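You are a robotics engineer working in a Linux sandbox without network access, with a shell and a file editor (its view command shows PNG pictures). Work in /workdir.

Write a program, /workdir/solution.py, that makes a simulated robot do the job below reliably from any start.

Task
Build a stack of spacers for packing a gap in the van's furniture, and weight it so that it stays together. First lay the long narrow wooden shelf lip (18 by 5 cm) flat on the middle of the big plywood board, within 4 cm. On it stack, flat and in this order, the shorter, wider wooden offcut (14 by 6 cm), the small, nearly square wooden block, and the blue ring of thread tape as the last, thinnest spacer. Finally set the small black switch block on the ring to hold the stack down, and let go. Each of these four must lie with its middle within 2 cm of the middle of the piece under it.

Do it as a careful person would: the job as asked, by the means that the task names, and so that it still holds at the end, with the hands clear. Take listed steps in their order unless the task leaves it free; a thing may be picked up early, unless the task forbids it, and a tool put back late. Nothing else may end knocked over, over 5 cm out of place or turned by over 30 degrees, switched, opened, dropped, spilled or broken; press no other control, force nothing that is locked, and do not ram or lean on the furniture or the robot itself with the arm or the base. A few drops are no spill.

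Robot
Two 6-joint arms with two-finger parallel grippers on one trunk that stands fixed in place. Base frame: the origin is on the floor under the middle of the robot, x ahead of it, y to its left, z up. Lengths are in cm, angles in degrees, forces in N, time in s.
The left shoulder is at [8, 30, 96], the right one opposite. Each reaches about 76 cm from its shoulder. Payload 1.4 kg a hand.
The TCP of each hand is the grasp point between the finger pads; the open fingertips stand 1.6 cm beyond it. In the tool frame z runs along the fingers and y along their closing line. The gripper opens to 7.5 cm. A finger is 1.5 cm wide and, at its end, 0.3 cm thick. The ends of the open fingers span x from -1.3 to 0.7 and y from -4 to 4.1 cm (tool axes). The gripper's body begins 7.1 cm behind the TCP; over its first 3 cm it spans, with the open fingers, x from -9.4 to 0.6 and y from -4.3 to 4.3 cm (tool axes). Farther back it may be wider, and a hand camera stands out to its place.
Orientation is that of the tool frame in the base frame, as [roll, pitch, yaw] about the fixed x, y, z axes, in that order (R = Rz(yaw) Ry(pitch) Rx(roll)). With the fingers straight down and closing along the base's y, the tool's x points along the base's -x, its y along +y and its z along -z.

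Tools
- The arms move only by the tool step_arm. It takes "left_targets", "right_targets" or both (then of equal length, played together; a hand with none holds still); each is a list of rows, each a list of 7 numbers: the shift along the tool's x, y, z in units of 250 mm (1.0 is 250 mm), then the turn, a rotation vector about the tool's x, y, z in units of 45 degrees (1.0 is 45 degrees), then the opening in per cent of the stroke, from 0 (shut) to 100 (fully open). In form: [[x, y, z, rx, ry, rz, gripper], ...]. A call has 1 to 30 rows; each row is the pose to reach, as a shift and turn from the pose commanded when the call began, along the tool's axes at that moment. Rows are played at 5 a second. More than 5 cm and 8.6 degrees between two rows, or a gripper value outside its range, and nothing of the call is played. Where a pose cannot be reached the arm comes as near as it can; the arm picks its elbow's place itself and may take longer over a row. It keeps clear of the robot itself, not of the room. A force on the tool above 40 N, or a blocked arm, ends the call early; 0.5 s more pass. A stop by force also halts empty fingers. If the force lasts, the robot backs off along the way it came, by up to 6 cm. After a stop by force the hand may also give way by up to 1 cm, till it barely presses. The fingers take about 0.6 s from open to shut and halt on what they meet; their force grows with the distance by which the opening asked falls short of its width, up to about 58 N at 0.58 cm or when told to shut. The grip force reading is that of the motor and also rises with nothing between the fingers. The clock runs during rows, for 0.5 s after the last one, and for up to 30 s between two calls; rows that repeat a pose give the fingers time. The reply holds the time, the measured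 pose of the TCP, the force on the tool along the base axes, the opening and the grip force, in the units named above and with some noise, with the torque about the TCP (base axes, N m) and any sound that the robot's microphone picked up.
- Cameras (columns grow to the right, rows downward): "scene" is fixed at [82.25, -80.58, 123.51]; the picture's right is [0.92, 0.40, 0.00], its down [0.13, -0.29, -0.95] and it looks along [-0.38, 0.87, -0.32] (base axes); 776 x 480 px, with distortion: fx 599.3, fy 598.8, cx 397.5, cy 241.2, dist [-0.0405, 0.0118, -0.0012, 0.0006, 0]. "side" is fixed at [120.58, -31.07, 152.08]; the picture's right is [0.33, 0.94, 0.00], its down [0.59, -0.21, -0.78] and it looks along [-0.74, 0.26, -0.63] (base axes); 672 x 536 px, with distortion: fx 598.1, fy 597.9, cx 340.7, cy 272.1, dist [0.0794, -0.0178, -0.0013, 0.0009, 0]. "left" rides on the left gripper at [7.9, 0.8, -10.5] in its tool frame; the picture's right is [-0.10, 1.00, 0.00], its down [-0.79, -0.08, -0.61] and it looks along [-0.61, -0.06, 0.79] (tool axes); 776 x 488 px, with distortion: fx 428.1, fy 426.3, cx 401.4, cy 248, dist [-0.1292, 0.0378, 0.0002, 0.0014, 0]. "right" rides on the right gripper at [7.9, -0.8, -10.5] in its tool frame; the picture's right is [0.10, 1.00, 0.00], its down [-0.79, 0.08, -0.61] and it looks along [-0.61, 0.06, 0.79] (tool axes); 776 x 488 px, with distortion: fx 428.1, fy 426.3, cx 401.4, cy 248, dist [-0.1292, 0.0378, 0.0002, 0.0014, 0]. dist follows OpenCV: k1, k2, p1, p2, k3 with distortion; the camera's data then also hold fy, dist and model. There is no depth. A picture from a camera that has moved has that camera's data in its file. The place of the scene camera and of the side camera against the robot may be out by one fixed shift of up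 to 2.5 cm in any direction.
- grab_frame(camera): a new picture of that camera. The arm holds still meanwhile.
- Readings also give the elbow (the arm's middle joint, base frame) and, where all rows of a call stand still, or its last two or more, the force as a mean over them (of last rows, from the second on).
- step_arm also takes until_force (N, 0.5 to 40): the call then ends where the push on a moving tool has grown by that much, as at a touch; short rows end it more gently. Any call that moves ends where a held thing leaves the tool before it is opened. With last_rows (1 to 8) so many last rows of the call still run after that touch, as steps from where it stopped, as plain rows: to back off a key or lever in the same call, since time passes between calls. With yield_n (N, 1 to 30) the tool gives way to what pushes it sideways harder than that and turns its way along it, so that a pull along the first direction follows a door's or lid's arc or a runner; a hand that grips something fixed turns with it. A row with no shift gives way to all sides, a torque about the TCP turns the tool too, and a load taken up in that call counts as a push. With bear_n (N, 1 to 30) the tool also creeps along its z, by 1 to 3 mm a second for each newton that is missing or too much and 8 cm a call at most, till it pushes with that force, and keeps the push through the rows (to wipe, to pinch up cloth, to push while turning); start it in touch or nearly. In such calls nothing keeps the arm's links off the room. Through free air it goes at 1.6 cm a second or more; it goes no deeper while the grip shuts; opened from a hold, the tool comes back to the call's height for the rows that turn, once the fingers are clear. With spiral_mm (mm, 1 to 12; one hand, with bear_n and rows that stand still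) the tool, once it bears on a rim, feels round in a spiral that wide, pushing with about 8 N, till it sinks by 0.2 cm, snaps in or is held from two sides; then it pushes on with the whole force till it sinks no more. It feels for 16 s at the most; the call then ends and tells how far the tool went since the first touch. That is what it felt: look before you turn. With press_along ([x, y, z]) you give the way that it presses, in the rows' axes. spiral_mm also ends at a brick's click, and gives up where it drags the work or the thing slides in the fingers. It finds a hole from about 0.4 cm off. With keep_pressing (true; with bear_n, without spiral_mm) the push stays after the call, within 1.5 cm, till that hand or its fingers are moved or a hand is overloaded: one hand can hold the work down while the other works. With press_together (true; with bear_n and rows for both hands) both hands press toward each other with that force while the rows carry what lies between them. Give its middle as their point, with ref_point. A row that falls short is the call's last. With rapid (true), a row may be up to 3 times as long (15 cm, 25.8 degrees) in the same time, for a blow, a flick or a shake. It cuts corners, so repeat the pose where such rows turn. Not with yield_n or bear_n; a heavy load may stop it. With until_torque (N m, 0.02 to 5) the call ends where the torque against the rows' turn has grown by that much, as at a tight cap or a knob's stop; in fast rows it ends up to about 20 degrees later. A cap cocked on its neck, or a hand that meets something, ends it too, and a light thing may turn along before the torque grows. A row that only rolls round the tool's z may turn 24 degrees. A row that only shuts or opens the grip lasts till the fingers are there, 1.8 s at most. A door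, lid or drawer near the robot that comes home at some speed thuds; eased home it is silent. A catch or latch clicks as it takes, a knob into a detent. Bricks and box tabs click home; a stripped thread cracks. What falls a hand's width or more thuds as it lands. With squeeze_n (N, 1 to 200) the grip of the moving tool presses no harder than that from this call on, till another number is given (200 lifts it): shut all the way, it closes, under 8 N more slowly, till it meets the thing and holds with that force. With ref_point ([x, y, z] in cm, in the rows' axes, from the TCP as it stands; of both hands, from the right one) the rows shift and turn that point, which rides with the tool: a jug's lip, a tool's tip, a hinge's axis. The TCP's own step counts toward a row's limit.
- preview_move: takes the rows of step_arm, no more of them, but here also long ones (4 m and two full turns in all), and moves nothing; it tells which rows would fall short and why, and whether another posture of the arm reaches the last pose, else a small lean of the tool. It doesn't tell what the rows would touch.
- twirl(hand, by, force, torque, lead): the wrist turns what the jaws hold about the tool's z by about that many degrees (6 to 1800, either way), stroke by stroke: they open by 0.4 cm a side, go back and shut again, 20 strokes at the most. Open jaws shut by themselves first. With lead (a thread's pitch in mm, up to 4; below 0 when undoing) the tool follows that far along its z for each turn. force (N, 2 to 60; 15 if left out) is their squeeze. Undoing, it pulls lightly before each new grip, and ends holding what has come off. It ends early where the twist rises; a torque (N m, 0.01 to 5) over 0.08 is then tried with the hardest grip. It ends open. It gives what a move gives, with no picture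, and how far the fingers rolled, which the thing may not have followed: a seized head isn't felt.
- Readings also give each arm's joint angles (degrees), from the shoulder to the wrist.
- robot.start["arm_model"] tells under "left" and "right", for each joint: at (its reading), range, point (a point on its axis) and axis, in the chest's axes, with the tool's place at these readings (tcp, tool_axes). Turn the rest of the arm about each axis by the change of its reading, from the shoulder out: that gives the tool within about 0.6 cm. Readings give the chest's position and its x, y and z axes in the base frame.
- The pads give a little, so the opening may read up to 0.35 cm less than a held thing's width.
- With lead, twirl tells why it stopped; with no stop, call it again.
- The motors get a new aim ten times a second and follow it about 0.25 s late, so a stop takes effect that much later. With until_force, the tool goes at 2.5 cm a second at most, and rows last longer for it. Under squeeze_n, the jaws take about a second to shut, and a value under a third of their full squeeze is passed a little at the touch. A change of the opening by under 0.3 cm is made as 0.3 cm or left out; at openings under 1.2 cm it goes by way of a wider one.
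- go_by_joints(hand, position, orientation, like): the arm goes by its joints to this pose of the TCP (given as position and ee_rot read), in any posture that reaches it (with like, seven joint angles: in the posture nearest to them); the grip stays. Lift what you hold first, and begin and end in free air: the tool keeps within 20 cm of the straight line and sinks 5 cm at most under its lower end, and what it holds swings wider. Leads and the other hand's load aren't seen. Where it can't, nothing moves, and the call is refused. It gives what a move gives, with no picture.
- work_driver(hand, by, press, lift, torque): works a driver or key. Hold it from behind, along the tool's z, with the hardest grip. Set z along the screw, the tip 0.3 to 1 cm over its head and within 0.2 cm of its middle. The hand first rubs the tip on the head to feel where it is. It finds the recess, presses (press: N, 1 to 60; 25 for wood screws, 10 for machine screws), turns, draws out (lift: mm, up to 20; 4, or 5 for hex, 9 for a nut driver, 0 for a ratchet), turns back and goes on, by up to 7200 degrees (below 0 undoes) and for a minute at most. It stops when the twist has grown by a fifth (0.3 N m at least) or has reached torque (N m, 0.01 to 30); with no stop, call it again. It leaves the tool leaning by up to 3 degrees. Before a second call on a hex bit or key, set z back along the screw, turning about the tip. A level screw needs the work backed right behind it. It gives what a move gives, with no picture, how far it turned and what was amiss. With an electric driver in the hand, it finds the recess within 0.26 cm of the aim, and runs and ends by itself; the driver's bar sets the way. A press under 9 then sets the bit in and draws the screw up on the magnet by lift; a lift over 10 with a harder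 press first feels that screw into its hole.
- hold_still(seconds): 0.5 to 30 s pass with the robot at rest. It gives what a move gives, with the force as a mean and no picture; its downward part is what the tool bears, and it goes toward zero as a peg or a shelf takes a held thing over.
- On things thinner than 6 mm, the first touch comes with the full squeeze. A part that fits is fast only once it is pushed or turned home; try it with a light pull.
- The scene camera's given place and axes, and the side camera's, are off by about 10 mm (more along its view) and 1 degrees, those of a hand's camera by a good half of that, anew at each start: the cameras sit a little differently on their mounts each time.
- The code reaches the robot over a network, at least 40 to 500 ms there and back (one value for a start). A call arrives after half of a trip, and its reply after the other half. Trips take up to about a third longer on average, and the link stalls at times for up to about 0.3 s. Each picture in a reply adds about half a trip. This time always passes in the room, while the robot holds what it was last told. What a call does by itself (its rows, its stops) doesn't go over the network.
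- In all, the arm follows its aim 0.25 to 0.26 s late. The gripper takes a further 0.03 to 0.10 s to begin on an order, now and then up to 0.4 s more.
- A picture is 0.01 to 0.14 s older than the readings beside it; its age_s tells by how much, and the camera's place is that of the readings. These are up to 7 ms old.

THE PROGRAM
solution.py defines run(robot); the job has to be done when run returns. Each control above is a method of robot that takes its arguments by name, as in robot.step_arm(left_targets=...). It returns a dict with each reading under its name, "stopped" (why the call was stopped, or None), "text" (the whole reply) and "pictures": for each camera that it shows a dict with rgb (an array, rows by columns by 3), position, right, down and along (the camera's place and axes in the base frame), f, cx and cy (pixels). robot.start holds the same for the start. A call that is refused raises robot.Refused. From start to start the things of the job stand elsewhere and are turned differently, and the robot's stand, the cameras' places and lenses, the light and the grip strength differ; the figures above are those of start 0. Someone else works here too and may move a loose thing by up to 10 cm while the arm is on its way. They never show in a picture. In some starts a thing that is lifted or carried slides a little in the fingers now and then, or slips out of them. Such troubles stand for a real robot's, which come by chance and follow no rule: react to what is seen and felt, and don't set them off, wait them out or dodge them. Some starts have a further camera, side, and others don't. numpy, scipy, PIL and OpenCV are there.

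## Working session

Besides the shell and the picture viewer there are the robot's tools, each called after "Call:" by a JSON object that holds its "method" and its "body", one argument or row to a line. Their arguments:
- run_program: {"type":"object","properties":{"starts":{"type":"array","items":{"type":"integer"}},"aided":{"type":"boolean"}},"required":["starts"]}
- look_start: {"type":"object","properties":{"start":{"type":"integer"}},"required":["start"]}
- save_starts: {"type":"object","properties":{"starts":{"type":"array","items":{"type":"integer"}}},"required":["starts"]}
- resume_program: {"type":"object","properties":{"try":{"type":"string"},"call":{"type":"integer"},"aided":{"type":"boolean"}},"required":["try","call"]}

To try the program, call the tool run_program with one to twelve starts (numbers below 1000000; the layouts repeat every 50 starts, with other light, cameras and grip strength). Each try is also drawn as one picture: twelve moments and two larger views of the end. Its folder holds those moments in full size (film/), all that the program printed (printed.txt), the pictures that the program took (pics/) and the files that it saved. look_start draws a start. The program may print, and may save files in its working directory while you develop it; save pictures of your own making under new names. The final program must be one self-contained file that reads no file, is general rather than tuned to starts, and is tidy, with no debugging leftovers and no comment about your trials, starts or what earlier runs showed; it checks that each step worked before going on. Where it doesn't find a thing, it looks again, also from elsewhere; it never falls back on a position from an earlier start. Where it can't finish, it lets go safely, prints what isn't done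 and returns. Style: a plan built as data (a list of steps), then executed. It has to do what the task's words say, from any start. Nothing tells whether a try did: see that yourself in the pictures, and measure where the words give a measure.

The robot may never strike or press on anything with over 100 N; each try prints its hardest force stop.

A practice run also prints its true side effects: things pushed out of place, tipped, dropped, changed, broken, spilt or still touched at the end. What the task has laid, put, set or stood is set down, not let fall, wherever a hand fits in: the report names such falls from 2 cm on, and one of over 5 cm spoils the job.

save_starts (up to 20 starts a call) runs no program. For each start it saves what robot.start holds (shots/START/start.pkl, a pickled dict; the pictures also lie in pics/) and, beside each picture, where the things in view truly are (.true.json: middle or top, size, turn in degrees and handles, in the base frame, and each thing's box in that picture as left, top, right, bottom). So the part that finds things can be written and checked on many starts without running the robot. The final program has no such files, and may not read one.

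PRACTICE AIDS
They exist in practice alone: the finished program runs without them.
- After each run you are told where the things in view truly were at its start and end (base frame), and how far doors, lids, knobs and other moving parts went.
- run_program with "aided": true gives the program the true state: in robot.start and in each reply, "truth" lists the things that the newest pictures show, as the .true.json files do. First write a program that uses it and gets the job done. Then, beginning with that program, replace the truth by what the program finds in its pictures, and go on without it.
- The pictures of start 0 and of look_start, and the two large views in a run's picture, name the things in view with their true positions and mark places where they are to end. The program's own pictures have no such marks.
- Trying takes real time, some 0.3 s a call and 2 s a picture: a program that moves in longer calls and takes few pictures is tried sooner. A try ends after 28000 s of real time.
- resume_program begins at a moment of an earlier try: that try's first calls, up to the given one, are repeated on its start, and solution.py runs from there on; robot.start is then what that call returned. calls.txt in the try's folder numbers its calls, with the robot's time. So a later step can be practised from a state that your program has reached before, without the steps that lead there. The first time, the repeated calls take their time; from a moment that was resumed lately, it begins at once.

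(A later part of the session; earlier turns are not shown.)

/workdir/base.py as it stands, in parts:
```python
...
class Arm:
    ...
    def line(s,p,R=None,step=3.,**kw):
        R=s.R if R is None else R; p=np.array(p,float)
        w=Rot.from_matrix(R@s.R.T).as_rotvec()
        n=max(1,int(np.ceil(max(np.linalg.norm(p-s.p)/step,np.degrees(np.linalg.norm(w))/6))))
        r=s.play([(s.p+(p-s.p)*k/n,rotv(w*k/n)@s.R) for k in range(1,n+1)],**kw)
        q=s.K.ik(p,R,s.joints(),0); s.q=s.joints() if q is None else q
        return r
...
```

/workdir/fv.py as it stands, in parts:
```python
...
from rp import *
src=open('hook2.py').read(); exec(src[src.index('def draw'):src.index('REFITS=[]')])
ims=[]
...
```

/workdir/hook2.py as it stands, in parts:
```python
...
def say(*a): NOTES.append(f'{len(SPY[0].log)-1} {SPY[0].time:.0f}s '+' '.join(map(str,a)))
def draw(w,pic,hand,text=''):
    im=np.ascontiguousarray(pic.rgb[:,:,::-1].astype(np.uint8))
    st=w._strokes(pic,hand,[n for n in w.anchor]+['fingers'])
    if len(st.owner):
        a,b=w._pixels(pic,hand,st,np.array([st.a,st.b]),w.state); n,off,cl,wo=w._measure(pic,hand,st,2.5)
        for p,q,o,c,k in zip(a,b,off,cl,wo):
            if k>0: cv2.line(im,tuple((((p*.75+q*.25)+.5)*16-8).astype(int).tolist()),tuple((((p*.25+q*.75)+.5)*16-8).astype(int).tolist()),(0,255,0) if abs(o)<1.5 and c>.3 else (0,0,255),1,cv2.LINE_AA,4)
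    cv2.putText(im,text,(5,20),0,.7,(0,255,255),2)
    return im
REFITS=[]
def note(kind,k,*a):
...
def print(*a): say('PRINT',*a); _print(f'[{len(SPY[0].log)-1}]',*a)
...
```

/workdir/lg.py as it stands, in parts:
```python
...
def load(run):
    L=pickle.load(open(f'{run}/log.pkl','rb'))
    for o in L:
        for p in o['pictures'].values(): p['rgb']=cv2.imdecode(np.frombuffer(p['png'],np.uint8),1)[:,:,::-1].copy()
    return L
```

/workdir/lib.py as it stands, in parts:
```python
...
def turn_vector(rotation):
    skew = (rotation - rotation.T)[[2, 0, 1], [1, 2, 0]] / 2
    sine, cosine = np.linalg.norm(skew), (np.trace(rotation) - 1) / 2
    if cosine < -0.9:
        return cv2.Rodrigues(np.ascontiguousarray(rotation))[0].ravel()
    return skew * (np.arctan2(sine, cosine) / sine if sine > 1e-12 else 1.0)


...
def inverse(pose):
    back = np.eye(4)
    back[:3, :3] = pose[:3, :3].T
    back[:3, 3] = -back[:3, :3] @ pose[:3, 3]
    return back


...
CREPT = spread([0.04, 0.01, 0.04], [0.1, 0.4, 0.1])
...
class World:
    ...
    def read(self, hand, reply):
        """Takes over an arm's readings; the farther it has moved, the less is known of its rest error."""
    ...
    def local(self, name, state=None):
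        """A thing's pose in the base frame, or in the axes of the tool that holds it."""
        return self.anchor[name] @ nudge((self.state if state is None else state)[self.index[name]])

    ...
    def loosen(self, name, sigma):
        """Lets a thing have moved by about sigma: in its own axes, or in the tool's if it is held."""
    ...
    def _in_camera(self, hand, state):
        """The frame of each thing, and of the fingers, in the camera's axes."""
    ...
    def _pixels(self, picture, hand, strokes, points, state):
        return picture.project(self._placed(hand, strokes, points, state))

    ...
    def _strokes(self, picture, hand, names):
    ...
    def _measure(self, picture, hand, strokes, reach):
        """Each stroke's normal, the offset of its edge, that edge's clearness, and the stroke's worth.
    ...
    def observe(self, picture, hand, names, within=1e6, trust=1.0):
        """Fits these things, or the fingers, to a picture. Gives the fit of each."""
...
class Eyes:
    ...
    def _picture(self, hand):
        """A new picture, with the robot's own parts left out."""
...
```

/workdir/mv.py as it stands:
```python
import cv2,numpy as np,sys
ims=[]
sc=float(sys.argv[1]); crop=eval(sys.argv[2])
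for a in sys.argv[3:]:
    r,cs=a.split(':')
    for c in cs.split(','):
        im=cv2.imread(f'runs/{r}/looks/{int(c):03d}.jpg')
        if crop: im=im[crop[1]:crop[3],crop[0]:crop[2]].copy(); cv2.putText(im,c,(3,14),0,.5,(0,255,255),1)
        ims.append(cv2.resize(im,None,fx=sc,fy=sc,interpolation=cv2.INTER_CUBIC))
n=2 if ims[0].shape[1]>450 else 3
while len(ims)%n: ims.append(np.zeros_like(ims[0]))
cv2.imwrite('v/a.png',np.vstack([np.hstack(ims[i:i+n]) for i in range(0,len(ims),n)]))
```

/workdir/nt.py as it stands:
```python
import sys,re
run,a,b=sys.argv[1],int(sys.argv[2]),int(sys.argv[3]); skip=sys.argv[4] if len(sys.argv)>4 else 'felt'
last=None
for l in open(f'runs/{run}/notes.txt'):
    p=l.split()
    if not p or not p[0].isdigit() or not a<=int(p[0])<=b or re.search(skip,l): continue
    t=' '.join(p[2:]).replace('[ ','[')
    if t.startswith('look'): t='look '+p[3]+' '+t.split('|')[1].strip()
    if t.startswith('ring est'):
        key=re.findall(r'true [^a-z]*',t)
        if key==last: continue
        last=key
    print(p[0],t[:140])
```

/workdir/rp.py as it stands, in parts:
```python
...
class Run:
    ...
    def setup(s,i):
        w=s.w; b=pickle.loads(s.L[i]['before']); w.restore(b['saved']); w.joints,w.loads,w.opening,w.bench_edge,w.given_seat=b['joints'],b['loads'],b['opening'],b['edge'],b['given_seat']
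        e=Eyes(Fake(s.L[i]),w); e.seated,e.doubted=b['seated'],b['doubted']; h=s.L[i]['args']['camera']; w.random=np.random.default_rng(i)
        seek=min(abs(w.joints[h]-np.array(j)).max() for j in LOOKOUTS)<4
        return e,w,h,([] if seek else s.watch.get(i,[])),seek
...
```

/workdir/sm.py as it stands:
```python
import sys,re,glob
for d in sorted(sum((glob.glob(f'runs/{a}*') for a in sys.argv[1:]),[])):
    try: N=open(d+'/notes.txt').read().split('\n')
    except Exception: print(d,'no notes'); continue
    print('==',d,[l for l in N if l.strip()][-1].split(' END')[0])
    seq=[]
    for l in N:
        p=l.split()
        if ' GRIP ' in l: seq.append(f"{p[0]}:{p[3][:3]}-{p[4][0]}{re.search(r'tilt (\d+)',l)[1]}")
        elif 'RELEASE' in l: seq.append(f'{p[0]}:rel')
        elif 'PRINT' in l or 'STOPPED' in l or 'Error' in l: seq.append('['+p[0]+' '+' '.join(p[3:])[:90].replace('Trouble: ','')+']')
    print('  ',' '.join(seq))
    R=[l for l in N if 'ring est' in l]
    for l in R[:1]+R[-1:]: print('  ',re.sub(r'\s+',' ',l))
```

Call:
{"method": "run_program", "body": {
  "starts": [21,20,26,19,27,28,29,30],
  "aided": true
}}

```text
start 21: the program ran to its end; ended at 571 s after 275 calls; force stops 0; side effects: none; picture: runs/023_start21/film.png
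truly, at the start (base frame, cm): shelf lip middle [49.1, 34.3, 90.9], turned -160.0 degrees; plywood offcut middle [55.7, 3.2, 90.9], turned 42.0 degrees; bamboo offcut middle [46.7, -21.2, 90.9], turned 180.0 degrees; mounting block middle [43.0, -7.0, 90.9], turned 90.0 degrees; thread tape middle [43.0, 5.0, 90.8], turned 90.0 degrees; switch block middle [43.0, 17.0, 91.5], turned 90.0 degrees; first pronged nut middle [43.0, -7.0, 92.5], slid to 0.0 (shut 0.0, open 0.8); pliers drawer middle [58.8, -52.8, 76.5], slid to 0.0 (shut 0.0, open 36.8); strip fuse middle [67.0, 42.0, 90.6], turned -93.0 degrees; insulating tape middle [67.0, 14.0, 90.9], turned -90.0 degrees; relays drawer middle [58.5, -4.3, 74.8], slid to 0.0 (shut 0.0, open 36.8); test probe middle [71.5, 29.5, 90.5], turned 180.0 degrees; strip fuse middle [71.0, 42.0, 90.6], turned -93.0 degrees; wire connector middle [67.0, -7.0, 90.8], turned -60.0 degrees; test probe middle [71.5, 22.5, 90.5], turned -180.0 degrees; wire connector middle [70.0, -11.0, 90.8], turned -100.0 degrees
truly, at the end (base frame, cm): shelf lip middle [56.3, 3.7, 92.7], turned 129.0 degrees; plywood offcut middle [55.7, 3.2, 90.9], turned 42.0 degrees; bamboo offcut middle [56.5, 3.8, 94.6], turned -146.0 degrees; mounting block middle [56.6, 4.0, 96.5], turned 34.0 degrees; thread tape middle [56.8, 4.6, 99.2], turned 96.0 degrees; switch block middle [56.7, 3.4, 101.5], turned 152.0 degrees; strip fuse middle [67.0, 42.0, 90.6], turned -93.0 degrees; strip fuse middle [71.0, 42.0, 90.6], turned -93.0 degrees; first pronged nut middle [56.6, 4.0, 98.1], slid to 0.0 (shut 0.0, open 0.8); test probe middle [71.5, 29.5, 90.5], turned 180.0 degrees; puck light middle [68.0, -55.0, 90.8], turned -90.0 degrees; insulating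 tape middle [67.0, 14.0, 90.9], turned -90.0 degrees; pliers drawer middle [58.8, -52.8, 76.5], slid to 0.0 (shut 0.0, open 36.8); cable lug middle [75.0, 39.9, 90.7], turned -75.0 degrees; test probe middle [71.5, 22.5, 90.5], turned -180.0 degrees; wire connector middle [70.0, -11.0, 90.8], turned -100.0 degrees
truly, parts that move: first pronged nut slides from 0 (shut) to 8 (open) mm: 0 at the start, 0 to 0 on the way, 0 at the end; pliers drawer slides from 0 (shut) to 368 (open) mm: 0 at the start, 0 to 0 on the way, 0 at the end; relays drawer slides from 0 (shut) to 368 (open) mm: 0 at the start, 0 to 0 on the way, 0 at the end
[179] Trouble: the switch block is no longer where it was
[226] Trouble: the fingers missed the switch block
[227] Trouble: the left arm has no free way
[237] Trouble: the switch block is no longer where it was

start 20: the program ran to its end; ended at 475 s after 261 calls; force stops 0; side effects: none; picture: runs/023_start20/film.png
truly, at the start (base frame, cm): shelf lip middle [63.8, 29.1, 90.9], turned -76.0 degrees; plywood offcut middle [65.7, -1.8, 90.9], turned 42.0 degrees; bamboo offcut middle [60.0, -28.2, 90.9], turned 180.0 degrees; mounting block middle [53.0, -12.0, 90.9], turned 90.0 degrees; thread tape middle [53.0, 0.0, 90.8], turned 90.0 degrees; switch block middle [53.0, 12.0, 91.5], turned 90.0 degrees; first pronged nut middle [53.0, -12.0, 92.5], slid to 0.0 (shut 0.0, open 0.8); strip fuse middle [77.0, 37.0, 90.6], turned -93.0 degrees; relays drawer middle [68.5, -9.3, 74.8], slid to 0.0 (shut 0.0, open 36.8); wire connector middle [77.0, -12.0, 90.8], turned -60.0 degrees; pliers drawer middle [68.8, -57.8, 76.5], slid to 0.0 (shut 0.0, open 36.8); strip fuse middle [81.0, 37.0, 90.6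], turned -93.0 degrees; insulating tape middle [77.0, 9.0, 90.9], turned -90.0 degrees; wire connector middle [80.0, -16.0, 90.8], turned -100.0 degrees; main bench second door middle [51.9, 39.2, 48.4], turned to 0.0 degrees (shut 0.0, open 105.0); test probe middle [81.5, 24.5, 90.5], turned 180.0 degrees
truly, at the end (base frame, cm): shelf lip middle [64.3, -1.6, 92.7], turned -41.0 degrees; plywood offcut middle [65.7, -1.8, 90.9], turned 42.0 degrees; bamboo offcut middle [64.0, -1.3, 94.6], turned -142.0 degrees; mounting block middle [63.8, -1.3, 96.5], turned 117.0 degrees; thread tape middle [64.0, -0.6, 99.2], turned 81.0 degrees; switch block middle [63.8, -2.1, 101.5], turned 61.0 degrees; strip fuse middle [77.0, 37.0, 90.6], turned -93.0 degrees; first pronged nut middle [63.8, -1.3, 98.1], slid to 0.0 (shut 0.0, open 0.8)
truly, parts that move: first pronged nut slides from 0 (shut) to 8 (open) mm: 0 at the start, 0 to 0 on the way, 0 at the end; relays drawer slides from 0 (shut) to 368 (open) mm: 0 at the start, 0 to 0 on the way, 0 at the end; pliers drawer slides from 0 (shut) to 368 (open) mm: 0 at the start, 0 to 0 on the way, 0 at the end; main bench second door turns from 0 (shut) to 105 (open) degrees: 0 at the start, 0 to 0 on the way, 0 at the end; boxes drawer slides from 0 (shut) to 368 (open) mm: 0 at the start, 0 to 0 on the way, 0 at the end
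[54] Trouble: the plywood board is no longer where it was
[71] Trouble: the left arm can't reach there
[180] Trouble: the tape ring is no longer where it was

start 26: the program ran to its end; ended at 755 s after 437 calls; force stops 0; side effects: ply offcut was pushed out of place; picture: runs/023_start26/film.png
truly, at the start (base frame, cm): shelf lip middle [64.9, 32.1, 90.9], turned 126.0 degrees; plywood offcut middle [65.7, 3.2, 90.9], turned 42.0 degrees; bamboo offcut middle [60.8, -25.4, 90.9], turned 180.0 degrees; mounting block middle [53.0, -7.0, 90.9], turned 90.0 degrees; thread tape middle [53.0, 5.0, 90.8], turned 90.0 degrees; switch block middle [53.0, 17.0, 91.5], turned 90.0 degrees; first pronged nut middle [53.0, -7.0, 92.5], slid to 0.0 (shut 0.0, open 0.8); pliers drawer middle [68.8, -52.8, 76.5], slid to 0.0 (shut 0.0, open 36.8); strip fuse middle [77.0, 42.0, 90.6], turned -93.0 degrees; insulating tape middle [77.0, 14.0, 90.9], turned -90.0 degrees; relays drawer middle [68.5, -4.3, 74.8], slid to 0.0 (shut 0.0, open 36.8); test probe middle [81.5, 29.5, 90.5], turned 180.0 degrees; strip fuse middle [81.0, 42.0, 90.6], turned -93.0 degrees; test probe middle [81.5, 22.5, 90.5], turned -180.0 degrees; wire connector middle [77.0, -7.0, 90.8], turned -60.0 degrees; wire connector middle [80.0, -11.0, 90.8], turned -100.0 degrees
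truly, at the end (base frame, cm): shelf lip middle [66.3, -4.3, 92.7], turned 138.0 degrees; plywood offcut middle [67.7, -4.5, 90.9], turned 31.0 degrees; bamboo offcut middle [65.7, -4.3, 94.6], turned -157.0 degrees; mounting block middle [65.6, -4.1, 96.5], turned 25.0 degrees; thread tape middle [65.7, -3.2, 99.0], turned 77.0 degrees; switch block middle [52.5, 4.2, 91.5], turned 61.0 degrees; strip fuse middle [77.0, 42.0, 90.6], turned -93.0 degrees; first pronged nut middle [65.6, -4.1, 98.1], slid to 0.0 (shut 0.0, open 0.8)
truly, parts that move: first pronged nut slides from 0 (shut) to 8 (open) mm: 0 at the start, 0 to 0 on the way, 0 at the end; pliers drawer slides from 0 (shut) to 368 (open) mm: 0 at the start, 0 to 0 on the way, 0 at the end; relays drawer slides from 0 (shut) to 368 (open) mm: 0 at the start, 0 to 0 on the way, 0 at the end
[20] Trouble: the shelf lip has been moved
[59] Trouble: the plywood board is no longer where it was
[283] Trouble: the switch block is no longer where it was
[354] Trouble: the switch block is no longer where it was
[397] Trouble: the switch block is no longer where it was
[435] Trouble: the switch block is no longer where it was
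[437] Not done: the tape ring on the small block
[437] Not done: the switch block on the tape ring

start 19: the program ran to its end; ended at 300 s after 185 calls; force stops 0; side effects: none; picture: runs/023_start19/film.png
truly, at the start (base frame, cm): shelf lip middle [52.7, 24.9, 90.9], turned -163.0 degrees; plywood offcut middle [60.7, -1.8, 90.9], turned 42.0 degrees; bamboo offcut middle [53.0, -31.3, 90.9], turned 180.0 degrees; mounting block middle [48.0, -12.0, 90.9], turned 90.0 degrees; thread tape middle [48.0, 0.0, 90.8], turned 90.0 degrees; switch block middle [48.0, 12.0, 91.5], turned 90.0 degrees; first pronged nut middle [48.0, -12.0, 92.5], slid to 0.0 (shut 0.0, open 0.8); relays drawer middle [63.5, -9.3, 74.8], slid to 0.0 (shut 0.0, open 36.8); strip fuse middle [72.0, 37.0, 90.6], turned -93.0 degrees; main bench second door middle [46.9, 39.2, 48.4], turned to 0.0 degrees (shut 0.0, open 105.0); pliers drawer middle [63.8, -57.8, 76.5], slid to 0.0 (shut 0.0, open 36.8)
truly, at the end (base frame, cm): shelf lip middle [59.6, -1.0, 92.7], turned 114.0 degrees; plywood offcut middle [60.7, -1.8, 90.9], turned 42.0 degrees; bamboo offcut middle [59.1, -0.9, 94.6], turned -139.0 degrees; mounting block middle [59.3, -0.6, 96.5], turned 29.0 degrees; thread tape middle [59.4, 0.2, 99.2], turned 87.0 degrees; switch block middle [59.7, -1.1, 101.5], turned 59.0 degrees; strip fuse middle [72.0, 37.0, 90.6], turned -93.0 degrees; strip fuse middle [76.0, 37.0, 90.6], turned -93.0 degrees; first pronged nut middle [59.3, -0.6, 98.1], slid to 0.0 (shut 0.0, open 0.8); pliers drawer middle [63.8, -57.8, 76.5], slid to 0.0 (shut 0.0, open 36.8); wire connector middle [72.0, -12.0, 90.8], turned -60.0 degrees; test probe middle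 [76.5, 24.5, 90.5], turned 180.0 degrees
truly, parts that move: first pronged nut slides from 0 (shut) to 8 (open) mm: 0 at the start, 0 to 0 on the way, 0 at the end; relays drawer slides from 0 (shut) to 368 (open) mm: 0 at the start, 0 to 0 on the way, 0 at the end; main bench second door turns from 0 (shut) to 105 (open) degrees: 0 at the start, 0 to 0 on the way, 0 at the end; pliers drawer slides from 0 (shut) to 368 (open) mm: 0 at the start, 0 to 0 on the way, 0 at the end

start 27: the program ran to its end; ended at 310 s after 202 calls; force stops 0; side effects: none; picture: runs/023_start27/film.png
truly, at the start (base frame, cm): shelf lip middle [47.7, 27.6, 90.9], turned 31.0 degrees; plywood offcut middle [55.7, -1.8, 90.9], turned 42.0 degrees; bamboo offcut middle [48.1, -32.8, 90.9], turned 180.0 degrees; mounting block middle [43.0, -12.0, 90.9], turned 90.0 degrees; thread tape middle [43.0, 0.0, 90.8], turned 90.0 degrees; switch block middle [43.0, 12.0, 91.5], turned 90.0 degrees; first pronged nut middle [43.0, -12.0, 92.5], slid to 0.0 (shut 0.0, open 0.8); strip fuse middle [67.0, 37.0, 90.6], turned -93.0 degrees; relays drawer middle [58.5, -9.3, 74.8], slid to 0.0 (shut 0.0, open 36.8); wire connector middle [67.0, -12.0, 90.8], turned -60.0 degrees; strip fuse middle [71.0, 37.0, 90.6], turned -93.0 degrees; pliers drawer middle [58.8, -57.8, 76.5], slid to 0.0 (shut 0.0, open 36.8); wire connector middle [70.0, -16.0, 90.8], turned -100.0 degrees; insulating tape middle [67.0, 9.0, 90.9], turned -90.0 degrees; test probe middle [71.5, 24.5, 90.5], turned 180.0 degrees; main bench second door middle [41.9, 39.2, 48.4], turned to 0.0 degrees (shut 0.0, open 105.0)
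truly, at the end (base frame, cm): shelf lip middle [56.4, -1.6, 92.7], turned -56.0 degrees; plywood offcut middle [55.8, -1.8, 90.9], turned 42.0 degrees; bamboo offcut middle [56.4, -1.8, 94.6], turned -151.0 degrees; mounting block middle [56.5, -1.7, 96.5], turned 29.0 degrees; thread tape middle [56.7, -0.6, 99.2], turned 79.0 degrees; switch block middle [56.7, -2.2, 101.5], turned 31.0 degrees; strip fuse middle [67.0, 37.0, 90.6], turned -93.0 degrees; strip fuse middle [71.0, 37.0, 90.6], turned -93.0 degrees; first pronged nut middle [56.5, -1.7, 98.1], slid to 0.0 (shut 0.0, open 0.8); test probe middle [71.5, 24.5, 90.5], turned 180.0 degrees; cable lug middle [75.0, 34.9, 90.7], turned -75.0 degrees; wire connector middle [67.0, -12.0, 90.8], turned -60.0 degrees; wire connector middle [70.0, -16.0, 90.8], turned -100.0 degrees; puck light middle [68.0, -60.0, 90.8], turned -90.0 degrees; pliers drawer middle [58.8, -57.8, 76.5], slid to 0.0 (shut 0.0, open 36.8); test probe middle [71.5, 17.5, 90.5], turned -180.0 degrees
truly, parts that move: first pronged nut slides from 0 (shut) to 8 (open) mm: 0 at the start, 0 to 0 on the way, 0 at the end; relays drawer slides from 0 (shut) to 368 (open) mm: 0 at the start, 0 to 0 on the way, 0 at the end; pliers drawer slides from 0 (shut) to 368 (open) mm: 0 at the start, 0 to 0 on the way, 0 at the end; main bench second door turns from 0 (shut) to 105 (open) degrees: 0 at the start, 0 to 0 on the way, 0 at the end

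start 28: the program ran to its end; ended at 411 s after 198 calls; force stops 0; side effects: none; picture: runs/023_start28/film.png
truly, at the start (base frame, cm): shelf lip middle [61.0, 31.8, 90.9], turned -92.0 degrees; plywood offcut middle [60.7, -1.8, 90.9], turned 42.0 degrees; bamboo offcut middle [52.4, -28.9, 90.9], turned 180.0 degrees; mounting block middle [48.0, -12.0, 90.9], turned 90.0 degrees; thread tape middle [48.0, 0.0, 90.8], turned 90.0 degrees; switch block middle [48.0, 12.0, 91.5], turned 90.0 degrees; first pronged nut middle [48.0, -12.0, 92.5], slid to 0.0 (shut 0.0, open 0.8); relays drawer middle [63.5, -9.3, 74.8], slid to 0.0 (shut 0.0, open 36.8); strip fuse middle [72.0, 37.0, 90.6], turned -93.0 degrees; main bench second door middle [46.9, 39.2, 48.4], turned to 0.0 degrees (shut 0.0, open 105.0); pliers drawer middle [63.8, -57.8, 76.5], slid to 0.0 (shut 0.0, open 36.8)
truly, at the end (base frame, cm): shelf lip middle [59.5, -1.5, 92.7], turned 161.0 degrees; plywood offcut middle [60.7, -1.8, 90.9], turned 42.0 degrees; bamboo offcut middle [59.3, -1.4, 94.6], turned -140.0 degrees; mounting block middle [59.3, -1.3, 96.5], turned 40.0 degrees; thread tape middle [59.3, -0.9, 99.2], turned 94.0 degrees; switch block middle [59.1, -2.0, 101.5], turned 57.0 degrees; strip fuse middle [72.0, 37.0, 90.6], turned -93.0 degrees; strip fuse middle [76.0, 37.0, 90.6], turned -93.0 degrees; first pronged nut middle [59.3, -1.3, 98.1], slid to 0.0 (shut 0.0, open 0.8); pliers drawer middle [63.8, -57.8, 76.5], slid to 0.0 (shut 0.0, open 36.8); wire connector middle [72.0, -12.0, 90.8], turned -60.0 degrees; test probe middle [76.5, 24.5, 90.5], turned 180.0 degrees
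truly, parts that move: first pronged nut slides from 0 (shut) to 8 (open) mm: 0 at the start, 0 to 0 on the way, 0 at the end; relays drawer slides from 0 (shut) to 368 (open) mm: 0 at the start, 0 to 0 on the way, 0 at the end; main bench second door turns from 0 (shut) to 105 (open) degrees: 0 at the start, 0 to 0 on the way, 0 at the end; pliers drawer slides from 0 (shut) to 368 (open) mm: 0 at the start, 0 to 0 on the way, 0 at the end

start 29: the program ran to its end; ended at 293 s after 176 calls; force stops 0; side effects: none; picture: runs/023_start29/film.png
truly, at the start (base frame, cm): shelf lip middle [61.7, 22.0, 90.9], turned 162.0 degrees; plywood offcut middle [65.7, -6.8, 90.9], turned 42.0 degrees; bamboo offcut middle [56.4, -31.8, 90.9], turned 180.0 degrees; mounting block middle [53.0, -17.0, 90.9], turned 90.0 degrees; thread tape middle [53.0, -5.0, 90.8], turned 90.0 degrees; switch block middle [53.0, 7.0, 91.5], turned 90.0 degrees; first pronged nut middle [53.0, -17.0, 92.5], slid to 0.0 (shut 0.0, open 0.8); relays drawer middle [68.5, -14.3, 74.8], slid to 0.0 (shut 0.0, open 36.8); strip fuse middle [77.0, 32.0, 90.6], turned -93.0 degrees; wire connector middle [77.0, -17.0, 90.8], turned -60.0 degrees; wire connector middle [80.0, -21.0, 90.8], turned -100.0 degrees; strip fuse middle [81.0, 32.0, 90.6], turned -93.0 degrees; main bench second door middle [51.9, 34.2, 48.4], turned to 0.0 degrees (shut 0.0, open 105.0); test probe middle [81.5, 19.5, 90.5], turned 180.0 degrees
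truly, at the end (base frame, cm): shelf lip middle [64.5, -6.5, 92.7], turned 148.0 degrees; plywood offcut middle [65.7, -6.8, 90.9], turned 42.0 degrees; bamboo offcut middle [63.7, -6.6, 94.6], turned -145.0 degrees; mounting block middle [63.3, -6.5, 96.5], turned 113.0 degrees; thread tape middle [69.6, -4.0, 96.3], turned 69.0 degrees; switch block middle [53.0, 7.0, 91.5], turned 90.0 degrees; first pronged nut middle [63.3, -6.5, 98.1], slid to 0.0 (shut 0.0, open 0.8); strip fuse middle [77.0, 32.0, 90.6], turned -93.0 degrees
truly, parts that move: first pronged nut slides from 0 (shut) to 8 (open) mm: 0 at the start, 0 to 0 on the way, 0 at the end; relays drawer slides from 0 (shut) to 368 (open) mm: 0 at the start, 0 to 0 on the way, 0 at the end; main bench second door turns from 0 (shut) to 105 (open) degrees: 0 at the start, 0 to 0 on the way, 0 at the end; pliers drawer slides from 0 (shut) to 368 (open) mm: 0 at the start, 0 to 0 on the way, 0 at the end
[165] Trouble: the tape ring is out of reach
[168] Trouble: the tape ring is out of reach
[171] Trouble: the tape ring is out of reach
[174] Trouble: the tape ring is out of reach
[176] Not done: the tape ring on the small block
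[176] Not done: the switch block on the tape ring

start 30: the program ran to its end; ended at 502 s after 224 calls; force stops 0; side effects: none; picture: runs/023_start30/film.png
truly, at the start (base frame, cm): shelf lip middle [48.2, 30.8, 90.9], turned 78.0 degrees; plywood offcut middle [55.7, -6.8, 90.9], turned 42.0 degrees; bamboo offcut middle [48.3, -30.3, 90.9], turned 180.0 degrees; mounting block middle [43.0, -17.0, 90.9], turned 90.0 degrees; thread tape middle [43.0, -5.0, 90.8], turned 90.0 degrees; switch block middle [43.0, 7.0, 91.5], turned 90.0 degrees; first pronged nut middle [43.0, -17.0, 92.5], slid to 0.0 (shut 0.0, open 0.8); relays drawer middle [58.5, -14.3, 74.8], slid to 0.0 (shut 0.0, open 36.8); strip fuse middle [67.0, 32.0, 90.6], turned -93.0 degrees; wire connector middle [67.0, -17.0, 90.8], turned -60.0 degrees; wire connector middle [70.0, -21.0, 90.8], turned -100.0 degrees; strip fuse middle [71.0, 32.0, 90.6], turned -93.0 degrees; main bench second door middle [41.9, 34.2, 48.4], turned to 0.0 degrees (shut 0.0, open 105.0); test probe middle [71.5, 19.5, 90.5], turned 180.0 degrees; cable lug middle [75.0, 29.9, 90.7], turned -75.0 degrees; pliers drawer middle [58.8, -62.8, 76.5], slid to 0.0 (shut 0.0, open 36.8)
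truly, at the end (base frame, cm): shelf lip middle [56.4, -6.6, 92.7], turned -60.0 degrees; plywood offcut middle [55.7, -6.8, 90.9], turned 42.0 degrees; bamboo offcut middle [56.5, -6.5, 94.6], turned -155.0 degrees; mounting block middle [56.6, -6.5, 96.5], turned 25.0 degrees; thread tape middle [56.7, -5.5, 99.2], turned 83.0 degrees; switch block middle [56.8, -7.0, 101.5], turned 25.0 degrees; strip fuse middle [67.0, 32.0, 90.6], turned -93.0 degrees; first pronged nut middle [56.6, -6.5, 98.1], slid to 0.0 (shut 0.0, open 0.8); strip fuse middle [71.0, 32.0, 90.6], turned -93.0 degrees; wire connector middle [67.0, -17.0, 90.8], turned -60.0 degrees; wire connector middle [70.0, -21.0, 90.8], turned -100.0 degrees; cable lug middle [75.0, 29.9, 90.7], turned -75.0 degrees; test probe middle [71.5, 19.5, 90.5], turned 180.0 degrees; relays drawer middle [58.5, -14.3, 74.8], slid to 0.0 (shut 0.0, open 36.8); cartridge fuse middle [78.5, -35.0, 91.1], turned -94.0 degrees; puck light middle [68.0, -65.0, 90.8], turned -90.0 degrees
truly, parts that move: first pronged nut slides from 0 (shut) to 8 (open) mm: 0 at the start, 0 to 0 on the way, 0 at the end; relays drawer slides from 0 (shut) to 368 (open) mm: 0 at the start, 0 to 0 on the way, 0 at the end; main bench second door turns from 0 (shut) to 105 (open) degrees: 0 at the start, 0 to 0 on the way, 0 at the end; pliers drawer slides from 0 (shut) to 368 (open) mm: 0 at the start, 0 to 0 on the way, 0 at the end
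[85] Trouble: the right arm was stopped: stopped in row 3 (right hand): the held thing left the tool; the commanded pose is now the measured one
[86] Trouble: the offcut has slipped out of the fingers
```

```bash
cd /workdir && python3 sm.py 023_ | cut -c1-900; python3 nt.py 023_start29 138 176 XX
```

```text
== runs/023_start19 185 300s
   14:lip-l49 56:rel 60:off-r46 85:rel 89:blo-r46 117:rel 121:rin-r52 146:rel 150:swi-l55 179:rel
   150 243s ring est [0.05 0.88] 17 true [0.2 0.9] 18
   183 294s ring est [0.1 0.94] 1 true [0.1 0.8] 0 switch est [ 0.29 -0.43] true [ 0.4 -0.5] 1
== runs/023_start20 261 475s
   36:lip-l39 [54 the plywood board is no longer where it was] [71 the left arm can't reach there] 91:rel 95:off-r49 124:rel 128:blo-r55 162:rel 166:rin-l55 [180 the tape ring is no longer where it was] 184:rin-l55 220:rel 224:swi-l58 255:rel
   224 416s ring est [0.23 0.77] 18 true [0.3 0.7] 18
   259 467s ring est [0.18 0.76] 1 true [0.2 0.7] 0 switch est [ 0.18 -0.91] true [ 0. -0.8] 1
== runs/023_start21 275 570s
   15:lip-l43 44:rel 48:off-r43 78:rel 82:blo-r46 105:rel 109:rin-l46 141:rel 176:swi-r52 [179 the switch block is no longer where it was] 213:swi-l49 [226 the fingers missed the switch block] [227 the left arm has no free way] 231:swi-r52 [237 the switch block is no longer where it was] 243:swi-l49 268:rel
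   145 248s ring est [0.14 0.68] 18 true [0.2 0.6] 18
   272 563s ring est [0.1 0.53] 0 true [0.2 0.6] 0 switch est [-0.01 -0.62] true [ 0.1 -0.6] 0
== runs/023_start26 437 755s
   [20 the shelf lip has been moved] 39:lip-l43 [59 the plywood board is no longer where it was] 79:rel 83:lip-l52 113:rel 117:off-r46 156:rel 160:blo-r49 188:rel 192:rin-r58 213:rel 217:swi-l43 244:rel 248:swi-l34 273:rel 277:swi-r43 [283 the switch block is no longer where it was] 289:swi-l52 312:rel 316:swi-l43 342:rel 346:swi-r43 [354 the switch block is no longer where it was] 361:swi-l34 387:rel 391:swi-r34 [397 the switch block is no longer where it was] 403:swi-l52 425:rel 429:swi-r34 [435 the switch block is no longer where it was] [437 Not done: the tape ring on the small block] [437 Not done: the switch block on the tape ring]
   217 391s ring est [0.02 0.89] 17 true [0.1 0.9] 18
   435 749s ring est [0.1 0.93] 18 true [0.1 0.9] 18
== runs/023_start27 202 310s
   14:lip-l43 52:rel 56:off-r43 90:rel 94:blo-r39 117:rel 121:rin-r43 149:rel 153:swi-r46 195:rel
   153 233s ring est [0.04 0.87] 18 true [0.1 0.9] 18
   199 302s ring est [0.26 1.1 ] 1 true [0.2 1.1] 0 switch est [ 0.24 -0.48] true [ 0.2 -0.5] 1
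== runs/023_start28 198 411s
   31:lip-l46 62:rel 66:off-r46 98:rel 102:blo-r46 130:rel 134:rin-l52 164:rel 168:swi-l55 192:rel
   168 352s ring est [0.05 0.52] 10 true [0.1 0.5] 9
   196 403s ring est [0.04 0.46] 1 true [0. 0.4] 0 switch est [-0.23 -0.55] true [-0.2 -0.7] 0
== runs/023_start29 176 293s
   14:lip-l46 45:rel 49:off-r49 85:rel 89:blo-r49 122:rel 126:rin-r52 156:rel [165 the tape ring is out of reach] [168 the tape ring is out of reach] [171 the tape ring is out of reach] [174 the tape ring is out of reach] [176 Not done: the tape ring on the small block] [176 Not done: the switch block on the tape ring]
   160 257s ring est [0.32 0.83] 18 true [6.3 2.5] 0
   160 257s ring est [0.32 0.83] 18 true [6.3 2.5] 0
== runs/023_start30 224 502s
   39:lip-l46 68:rel 72:off-r43 [85 stopped in row 3 (right hand): the held thing left the tool; the commanded pose is now the] [85 the right arm was stopped: stopped in row 3 (right hand): the held thing left the] [86 the offcut has slipped out of the fingers] 97:off-r34 121:rel 125:blo-r39 148:rel 152:rin-r43 189:rel 193:swi-r43 217:rel
   193 443s ring est [0.11 0.98] 18 true [0.1 1. ] 18
   221 495s ring est [0.01 0.93] 0 true [0.1 1. ] 0 switch est [ 0.19 -0.48] true [ 0.2 -0.5] 1
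138 look r blo=2/8 N6/8 rin=28/29
138 lineup 0 [-0.07 -0.01 -0.05] 0.2
140 gripped ring 5.32 of 5.38
143 look r rin=21/21
147 look r rin=14/21 S14/15 blo=52/52
147 seen ring [-0.74 -0.34 1.39] lean 2.8 true [63.1 -6. ] 99.8 tilt 1
150 look r rin=13/15 S17/22 blo=42/43
150 seen ring [-0.02 -0.08 1.99] lean 0.4 true [63.8 -5.8] 100.3 tilt 4
153 look r rin=14/15 blo=57/59
153 seen ring [0.09 -0.04 0.74] lean 0.1 true [63.9 -5.7] 99.0 tilt 4
153 felt ring [0.09 -0.04 0.74] lean 0.1
154 felt ring [0.25 0.13 -0.05] lean 0.3
155 felt ring [0.24 -0. 0.06] lean 0.3
156 look r rin=14/15 blo=53/55
156 seen ring [0.25 0.03 0.05] lean 0.3 true [64.1 -5.7] 98.4 tilt 3
156 felt ring [0.25 0.03 0.05] lean 0.3
156 RELEASE ring right
160 look r rin=10/22 N12/19 T11/17 blo=36/39 N36/39 DOUBT ['ring']
160 ring est [0.32 0.83] 18 true [6.3 2.5] 0
165 look l rin=3/11 N5/11 T2/11
165 PRINT Trouble: the tape ring is out of reach
168 look l 
168 PRINT Trouble: the tape ring is out of reach
171 look l 
171 PRINT Trouble: the tape ring is out of reach
174 look l 
174 PRINT Trouble: the tape ring is out of reach
176 PRINT Not done: the tape ring on the small block
176 PRINT Not done: the switch block on the tape ring
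176 END board [65.6 -6.63 89.98] lean 0.1
176 END lip [64.38 -6.33 91.79] lean 0.1
176 END offcut [63.6 -6.41 93.68] lean 0.0
176 END switch [52.95 7.25 89.99] lean 0.0
176 END block [63.18 -6.32 95.59] lean 0.0
```

```bash
cd /workdir && python3 mv.py 0.62 None 023_start29:143,147,153,156,160,165; python3 - <<'E'
import pickle,numpy as np
L=pickle.load(open('/workdir/runs/023_start29/log.pkl','rb'))
for i in range(153,161):
    r=L[i]; T={t['name']:t for t in r.get('truth',[])}
    print(i,r['call'],r['right_position'],r['right_opening'],r['right_ft_force'],[ (T[n]['centre'],T[n]['tilt']) for n in ('thread tape',) if n in T], r['text'][:90].replace('\n',' ') if 'thud' in r['text'] else '')
E
```

```text
Traceback (most recent call last):
  File "<stdin>", line 5, in <module>
KeyError: 'right_position'
```

View /workdir/v/a.png

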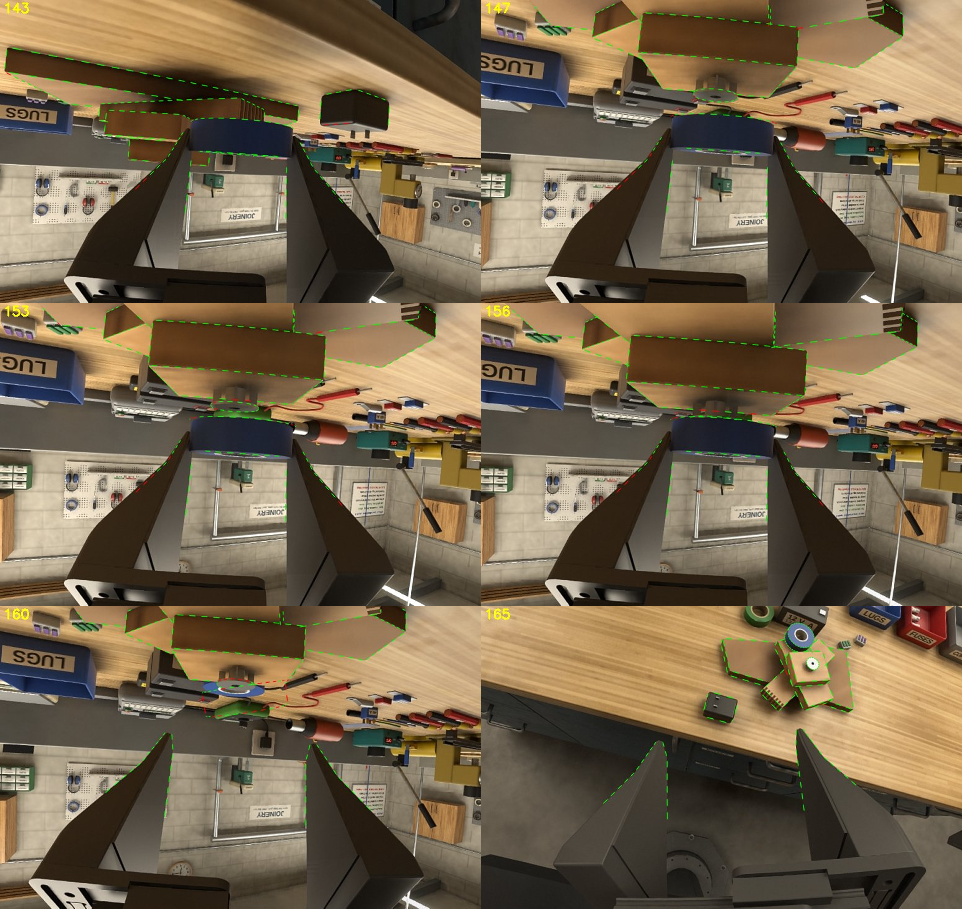

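```bash
cd /workdir && cat > rz.py <<'E'
"""zoom on one thing's trials: rz.py RUN call name x0,y0,x1,y1 [doubts]"""
import rp,sys,lib
from rp import *
src=open('hook2.py').read(); exec(src[src.index('def draw'):src.index('REFITS=[]')])
R=Run(sys.argv[1]); c=int(sys.argv[2]); name=sys.argv[3]; x0,y0,x1,y1=eval(sys.argv[4]); ims=[]
for d in ['None']+sys.argv[5:]:
    e,w,h,watch,seek=R.setup(c); pic=e._picture(h)
    if w.holder[name]: w.loosen(name,CREPT)
    before=w.local(name)
    if eval(d) is not None: w.loosen(name,eval(d))
    f=w.observe(pic,h,[name])[name]; D=w.local(name)@inverse(before)
    st=w._strokes(pic,h,[name]); n,off,cl,wo=w._measure(pic,h,st,4)
    print(d,f,'move',w.local(name)[:3,3]-before[:3,3],np.degrees(turn_vector(D[:3,:3])),'eye',inverse(w._in_camera(h,w.state)[name])[:3,3]); print(off[wo>0].round(1),cl[wo>0].round(1),st.a[wo>0,2],sep='\n')
    k=900/(x1-x0)
    im=cv2.resize(np.ascontiguousarray((255*(pic.rgb/255)**.7)[y0:y1,x0:x1,::-1].astype(np.uint8)),None,fx=k,fy=k,interpolation=cv2.INTER_CUBIC)
    a,b=w._pixels(pic,h,st,np.array([st.a,st.b]),w.state)
    for p,q,o,cc,kk in zip(a,b,off,cl,wo):
        P=lambda v:tuple(((v+.5-[x0,y0])*k).astype(int).tolist())
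        cv2.line(im,P(p*.8+q*.2),P(p*.2+q*.8),(255,255,0) if kk==0 else (0,255,0) if abs(o)<1.5 and cc>.3 else (0,0,255),1,cv2.LINE_AA)
    ims.append(im)
cv2.imwrite('v/a.png',np.vstack(ims))
E
OMP_NUM_THREADS=1 python3 rz.py 023_start29 147 ring 280,165,500,265 SLID
```

```text
None Fit(whole=29.15471652568177, due=21.239957440253225, met=14.275225746070564) move [ 0.02 -0.    0.02] [ 0.03  0.11 -0.04] eye [-12.18  -7.01   1.61]
[-1.  -1.  -1.  -0.9 -0.8  0.6  0.2  0.9 -0.9 -2.8 -3.5  0.2 -3.9  0.4 -4.2  1.4  2.7 -0.  -3.7 -0.1 -3.7 -0.  -4.1  0.8 -3.7 -3.2 -4.6 -1.5  0.   0.1 -0.1 -0.5]
[1.  1.  1.  1.  1.  1.  1.  1.  1.  1.  1.  1.  1.  1.  1.  1.  0.7 1.  1.  1.  1.  1.  1.  1.  1.  1.  1.  1.  1.  1.  1.  1. ]
[1.49 1.49 1.49 1.49 1.49 1.49 1.49 1.49 0.   0.   0.   1.49 0.   1.49 0.   1.49 0.   1.49 0.   1.49 0.   1.49 0.   1.49 0.   0.   0.   0.   0.   1.49 1.49 1.49]
SLID Fit(whole=29.836219541350836, due=21.806753345134673, met=20.148039744067376) move [ 0.4   0.   -0.24] [-0.02  1.2   0.02] eye [-11.83  -6.83   1.5 ]
[-0.7  0.1  0.3  0.2 -0.1 -0.9  1.7  1.5 -0.2  1.8  0.7 -1.1  0.   0.7 -0.4  0.1 -0.   0.1 -0.   0.1 -0.1  0.8 -0.3 -0.8  0.2  0.8 -0.5 -2.2  3.2  0.6  1.  -1.4]
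[1.  1.  1.  1.  1.  1.  1.  1.  0.9 1.  1.  1.  1.  1.  1.  1.  1.  1.  1.  1.  1.  1.  1.  1.  1.  1.  1.  1.  1.  1.  1.  1. ]
[1.49 1.49 1.49 1.49 1.49 1.49 1.49 1.49 0.   0.   0.   1.49 0.   1.49 0.   1.49 0.   1.49 0.   1.49 0.   1.49 0.   1.49 0.   0.   0.   0.   0.   1.49 1.49 1.49]
```

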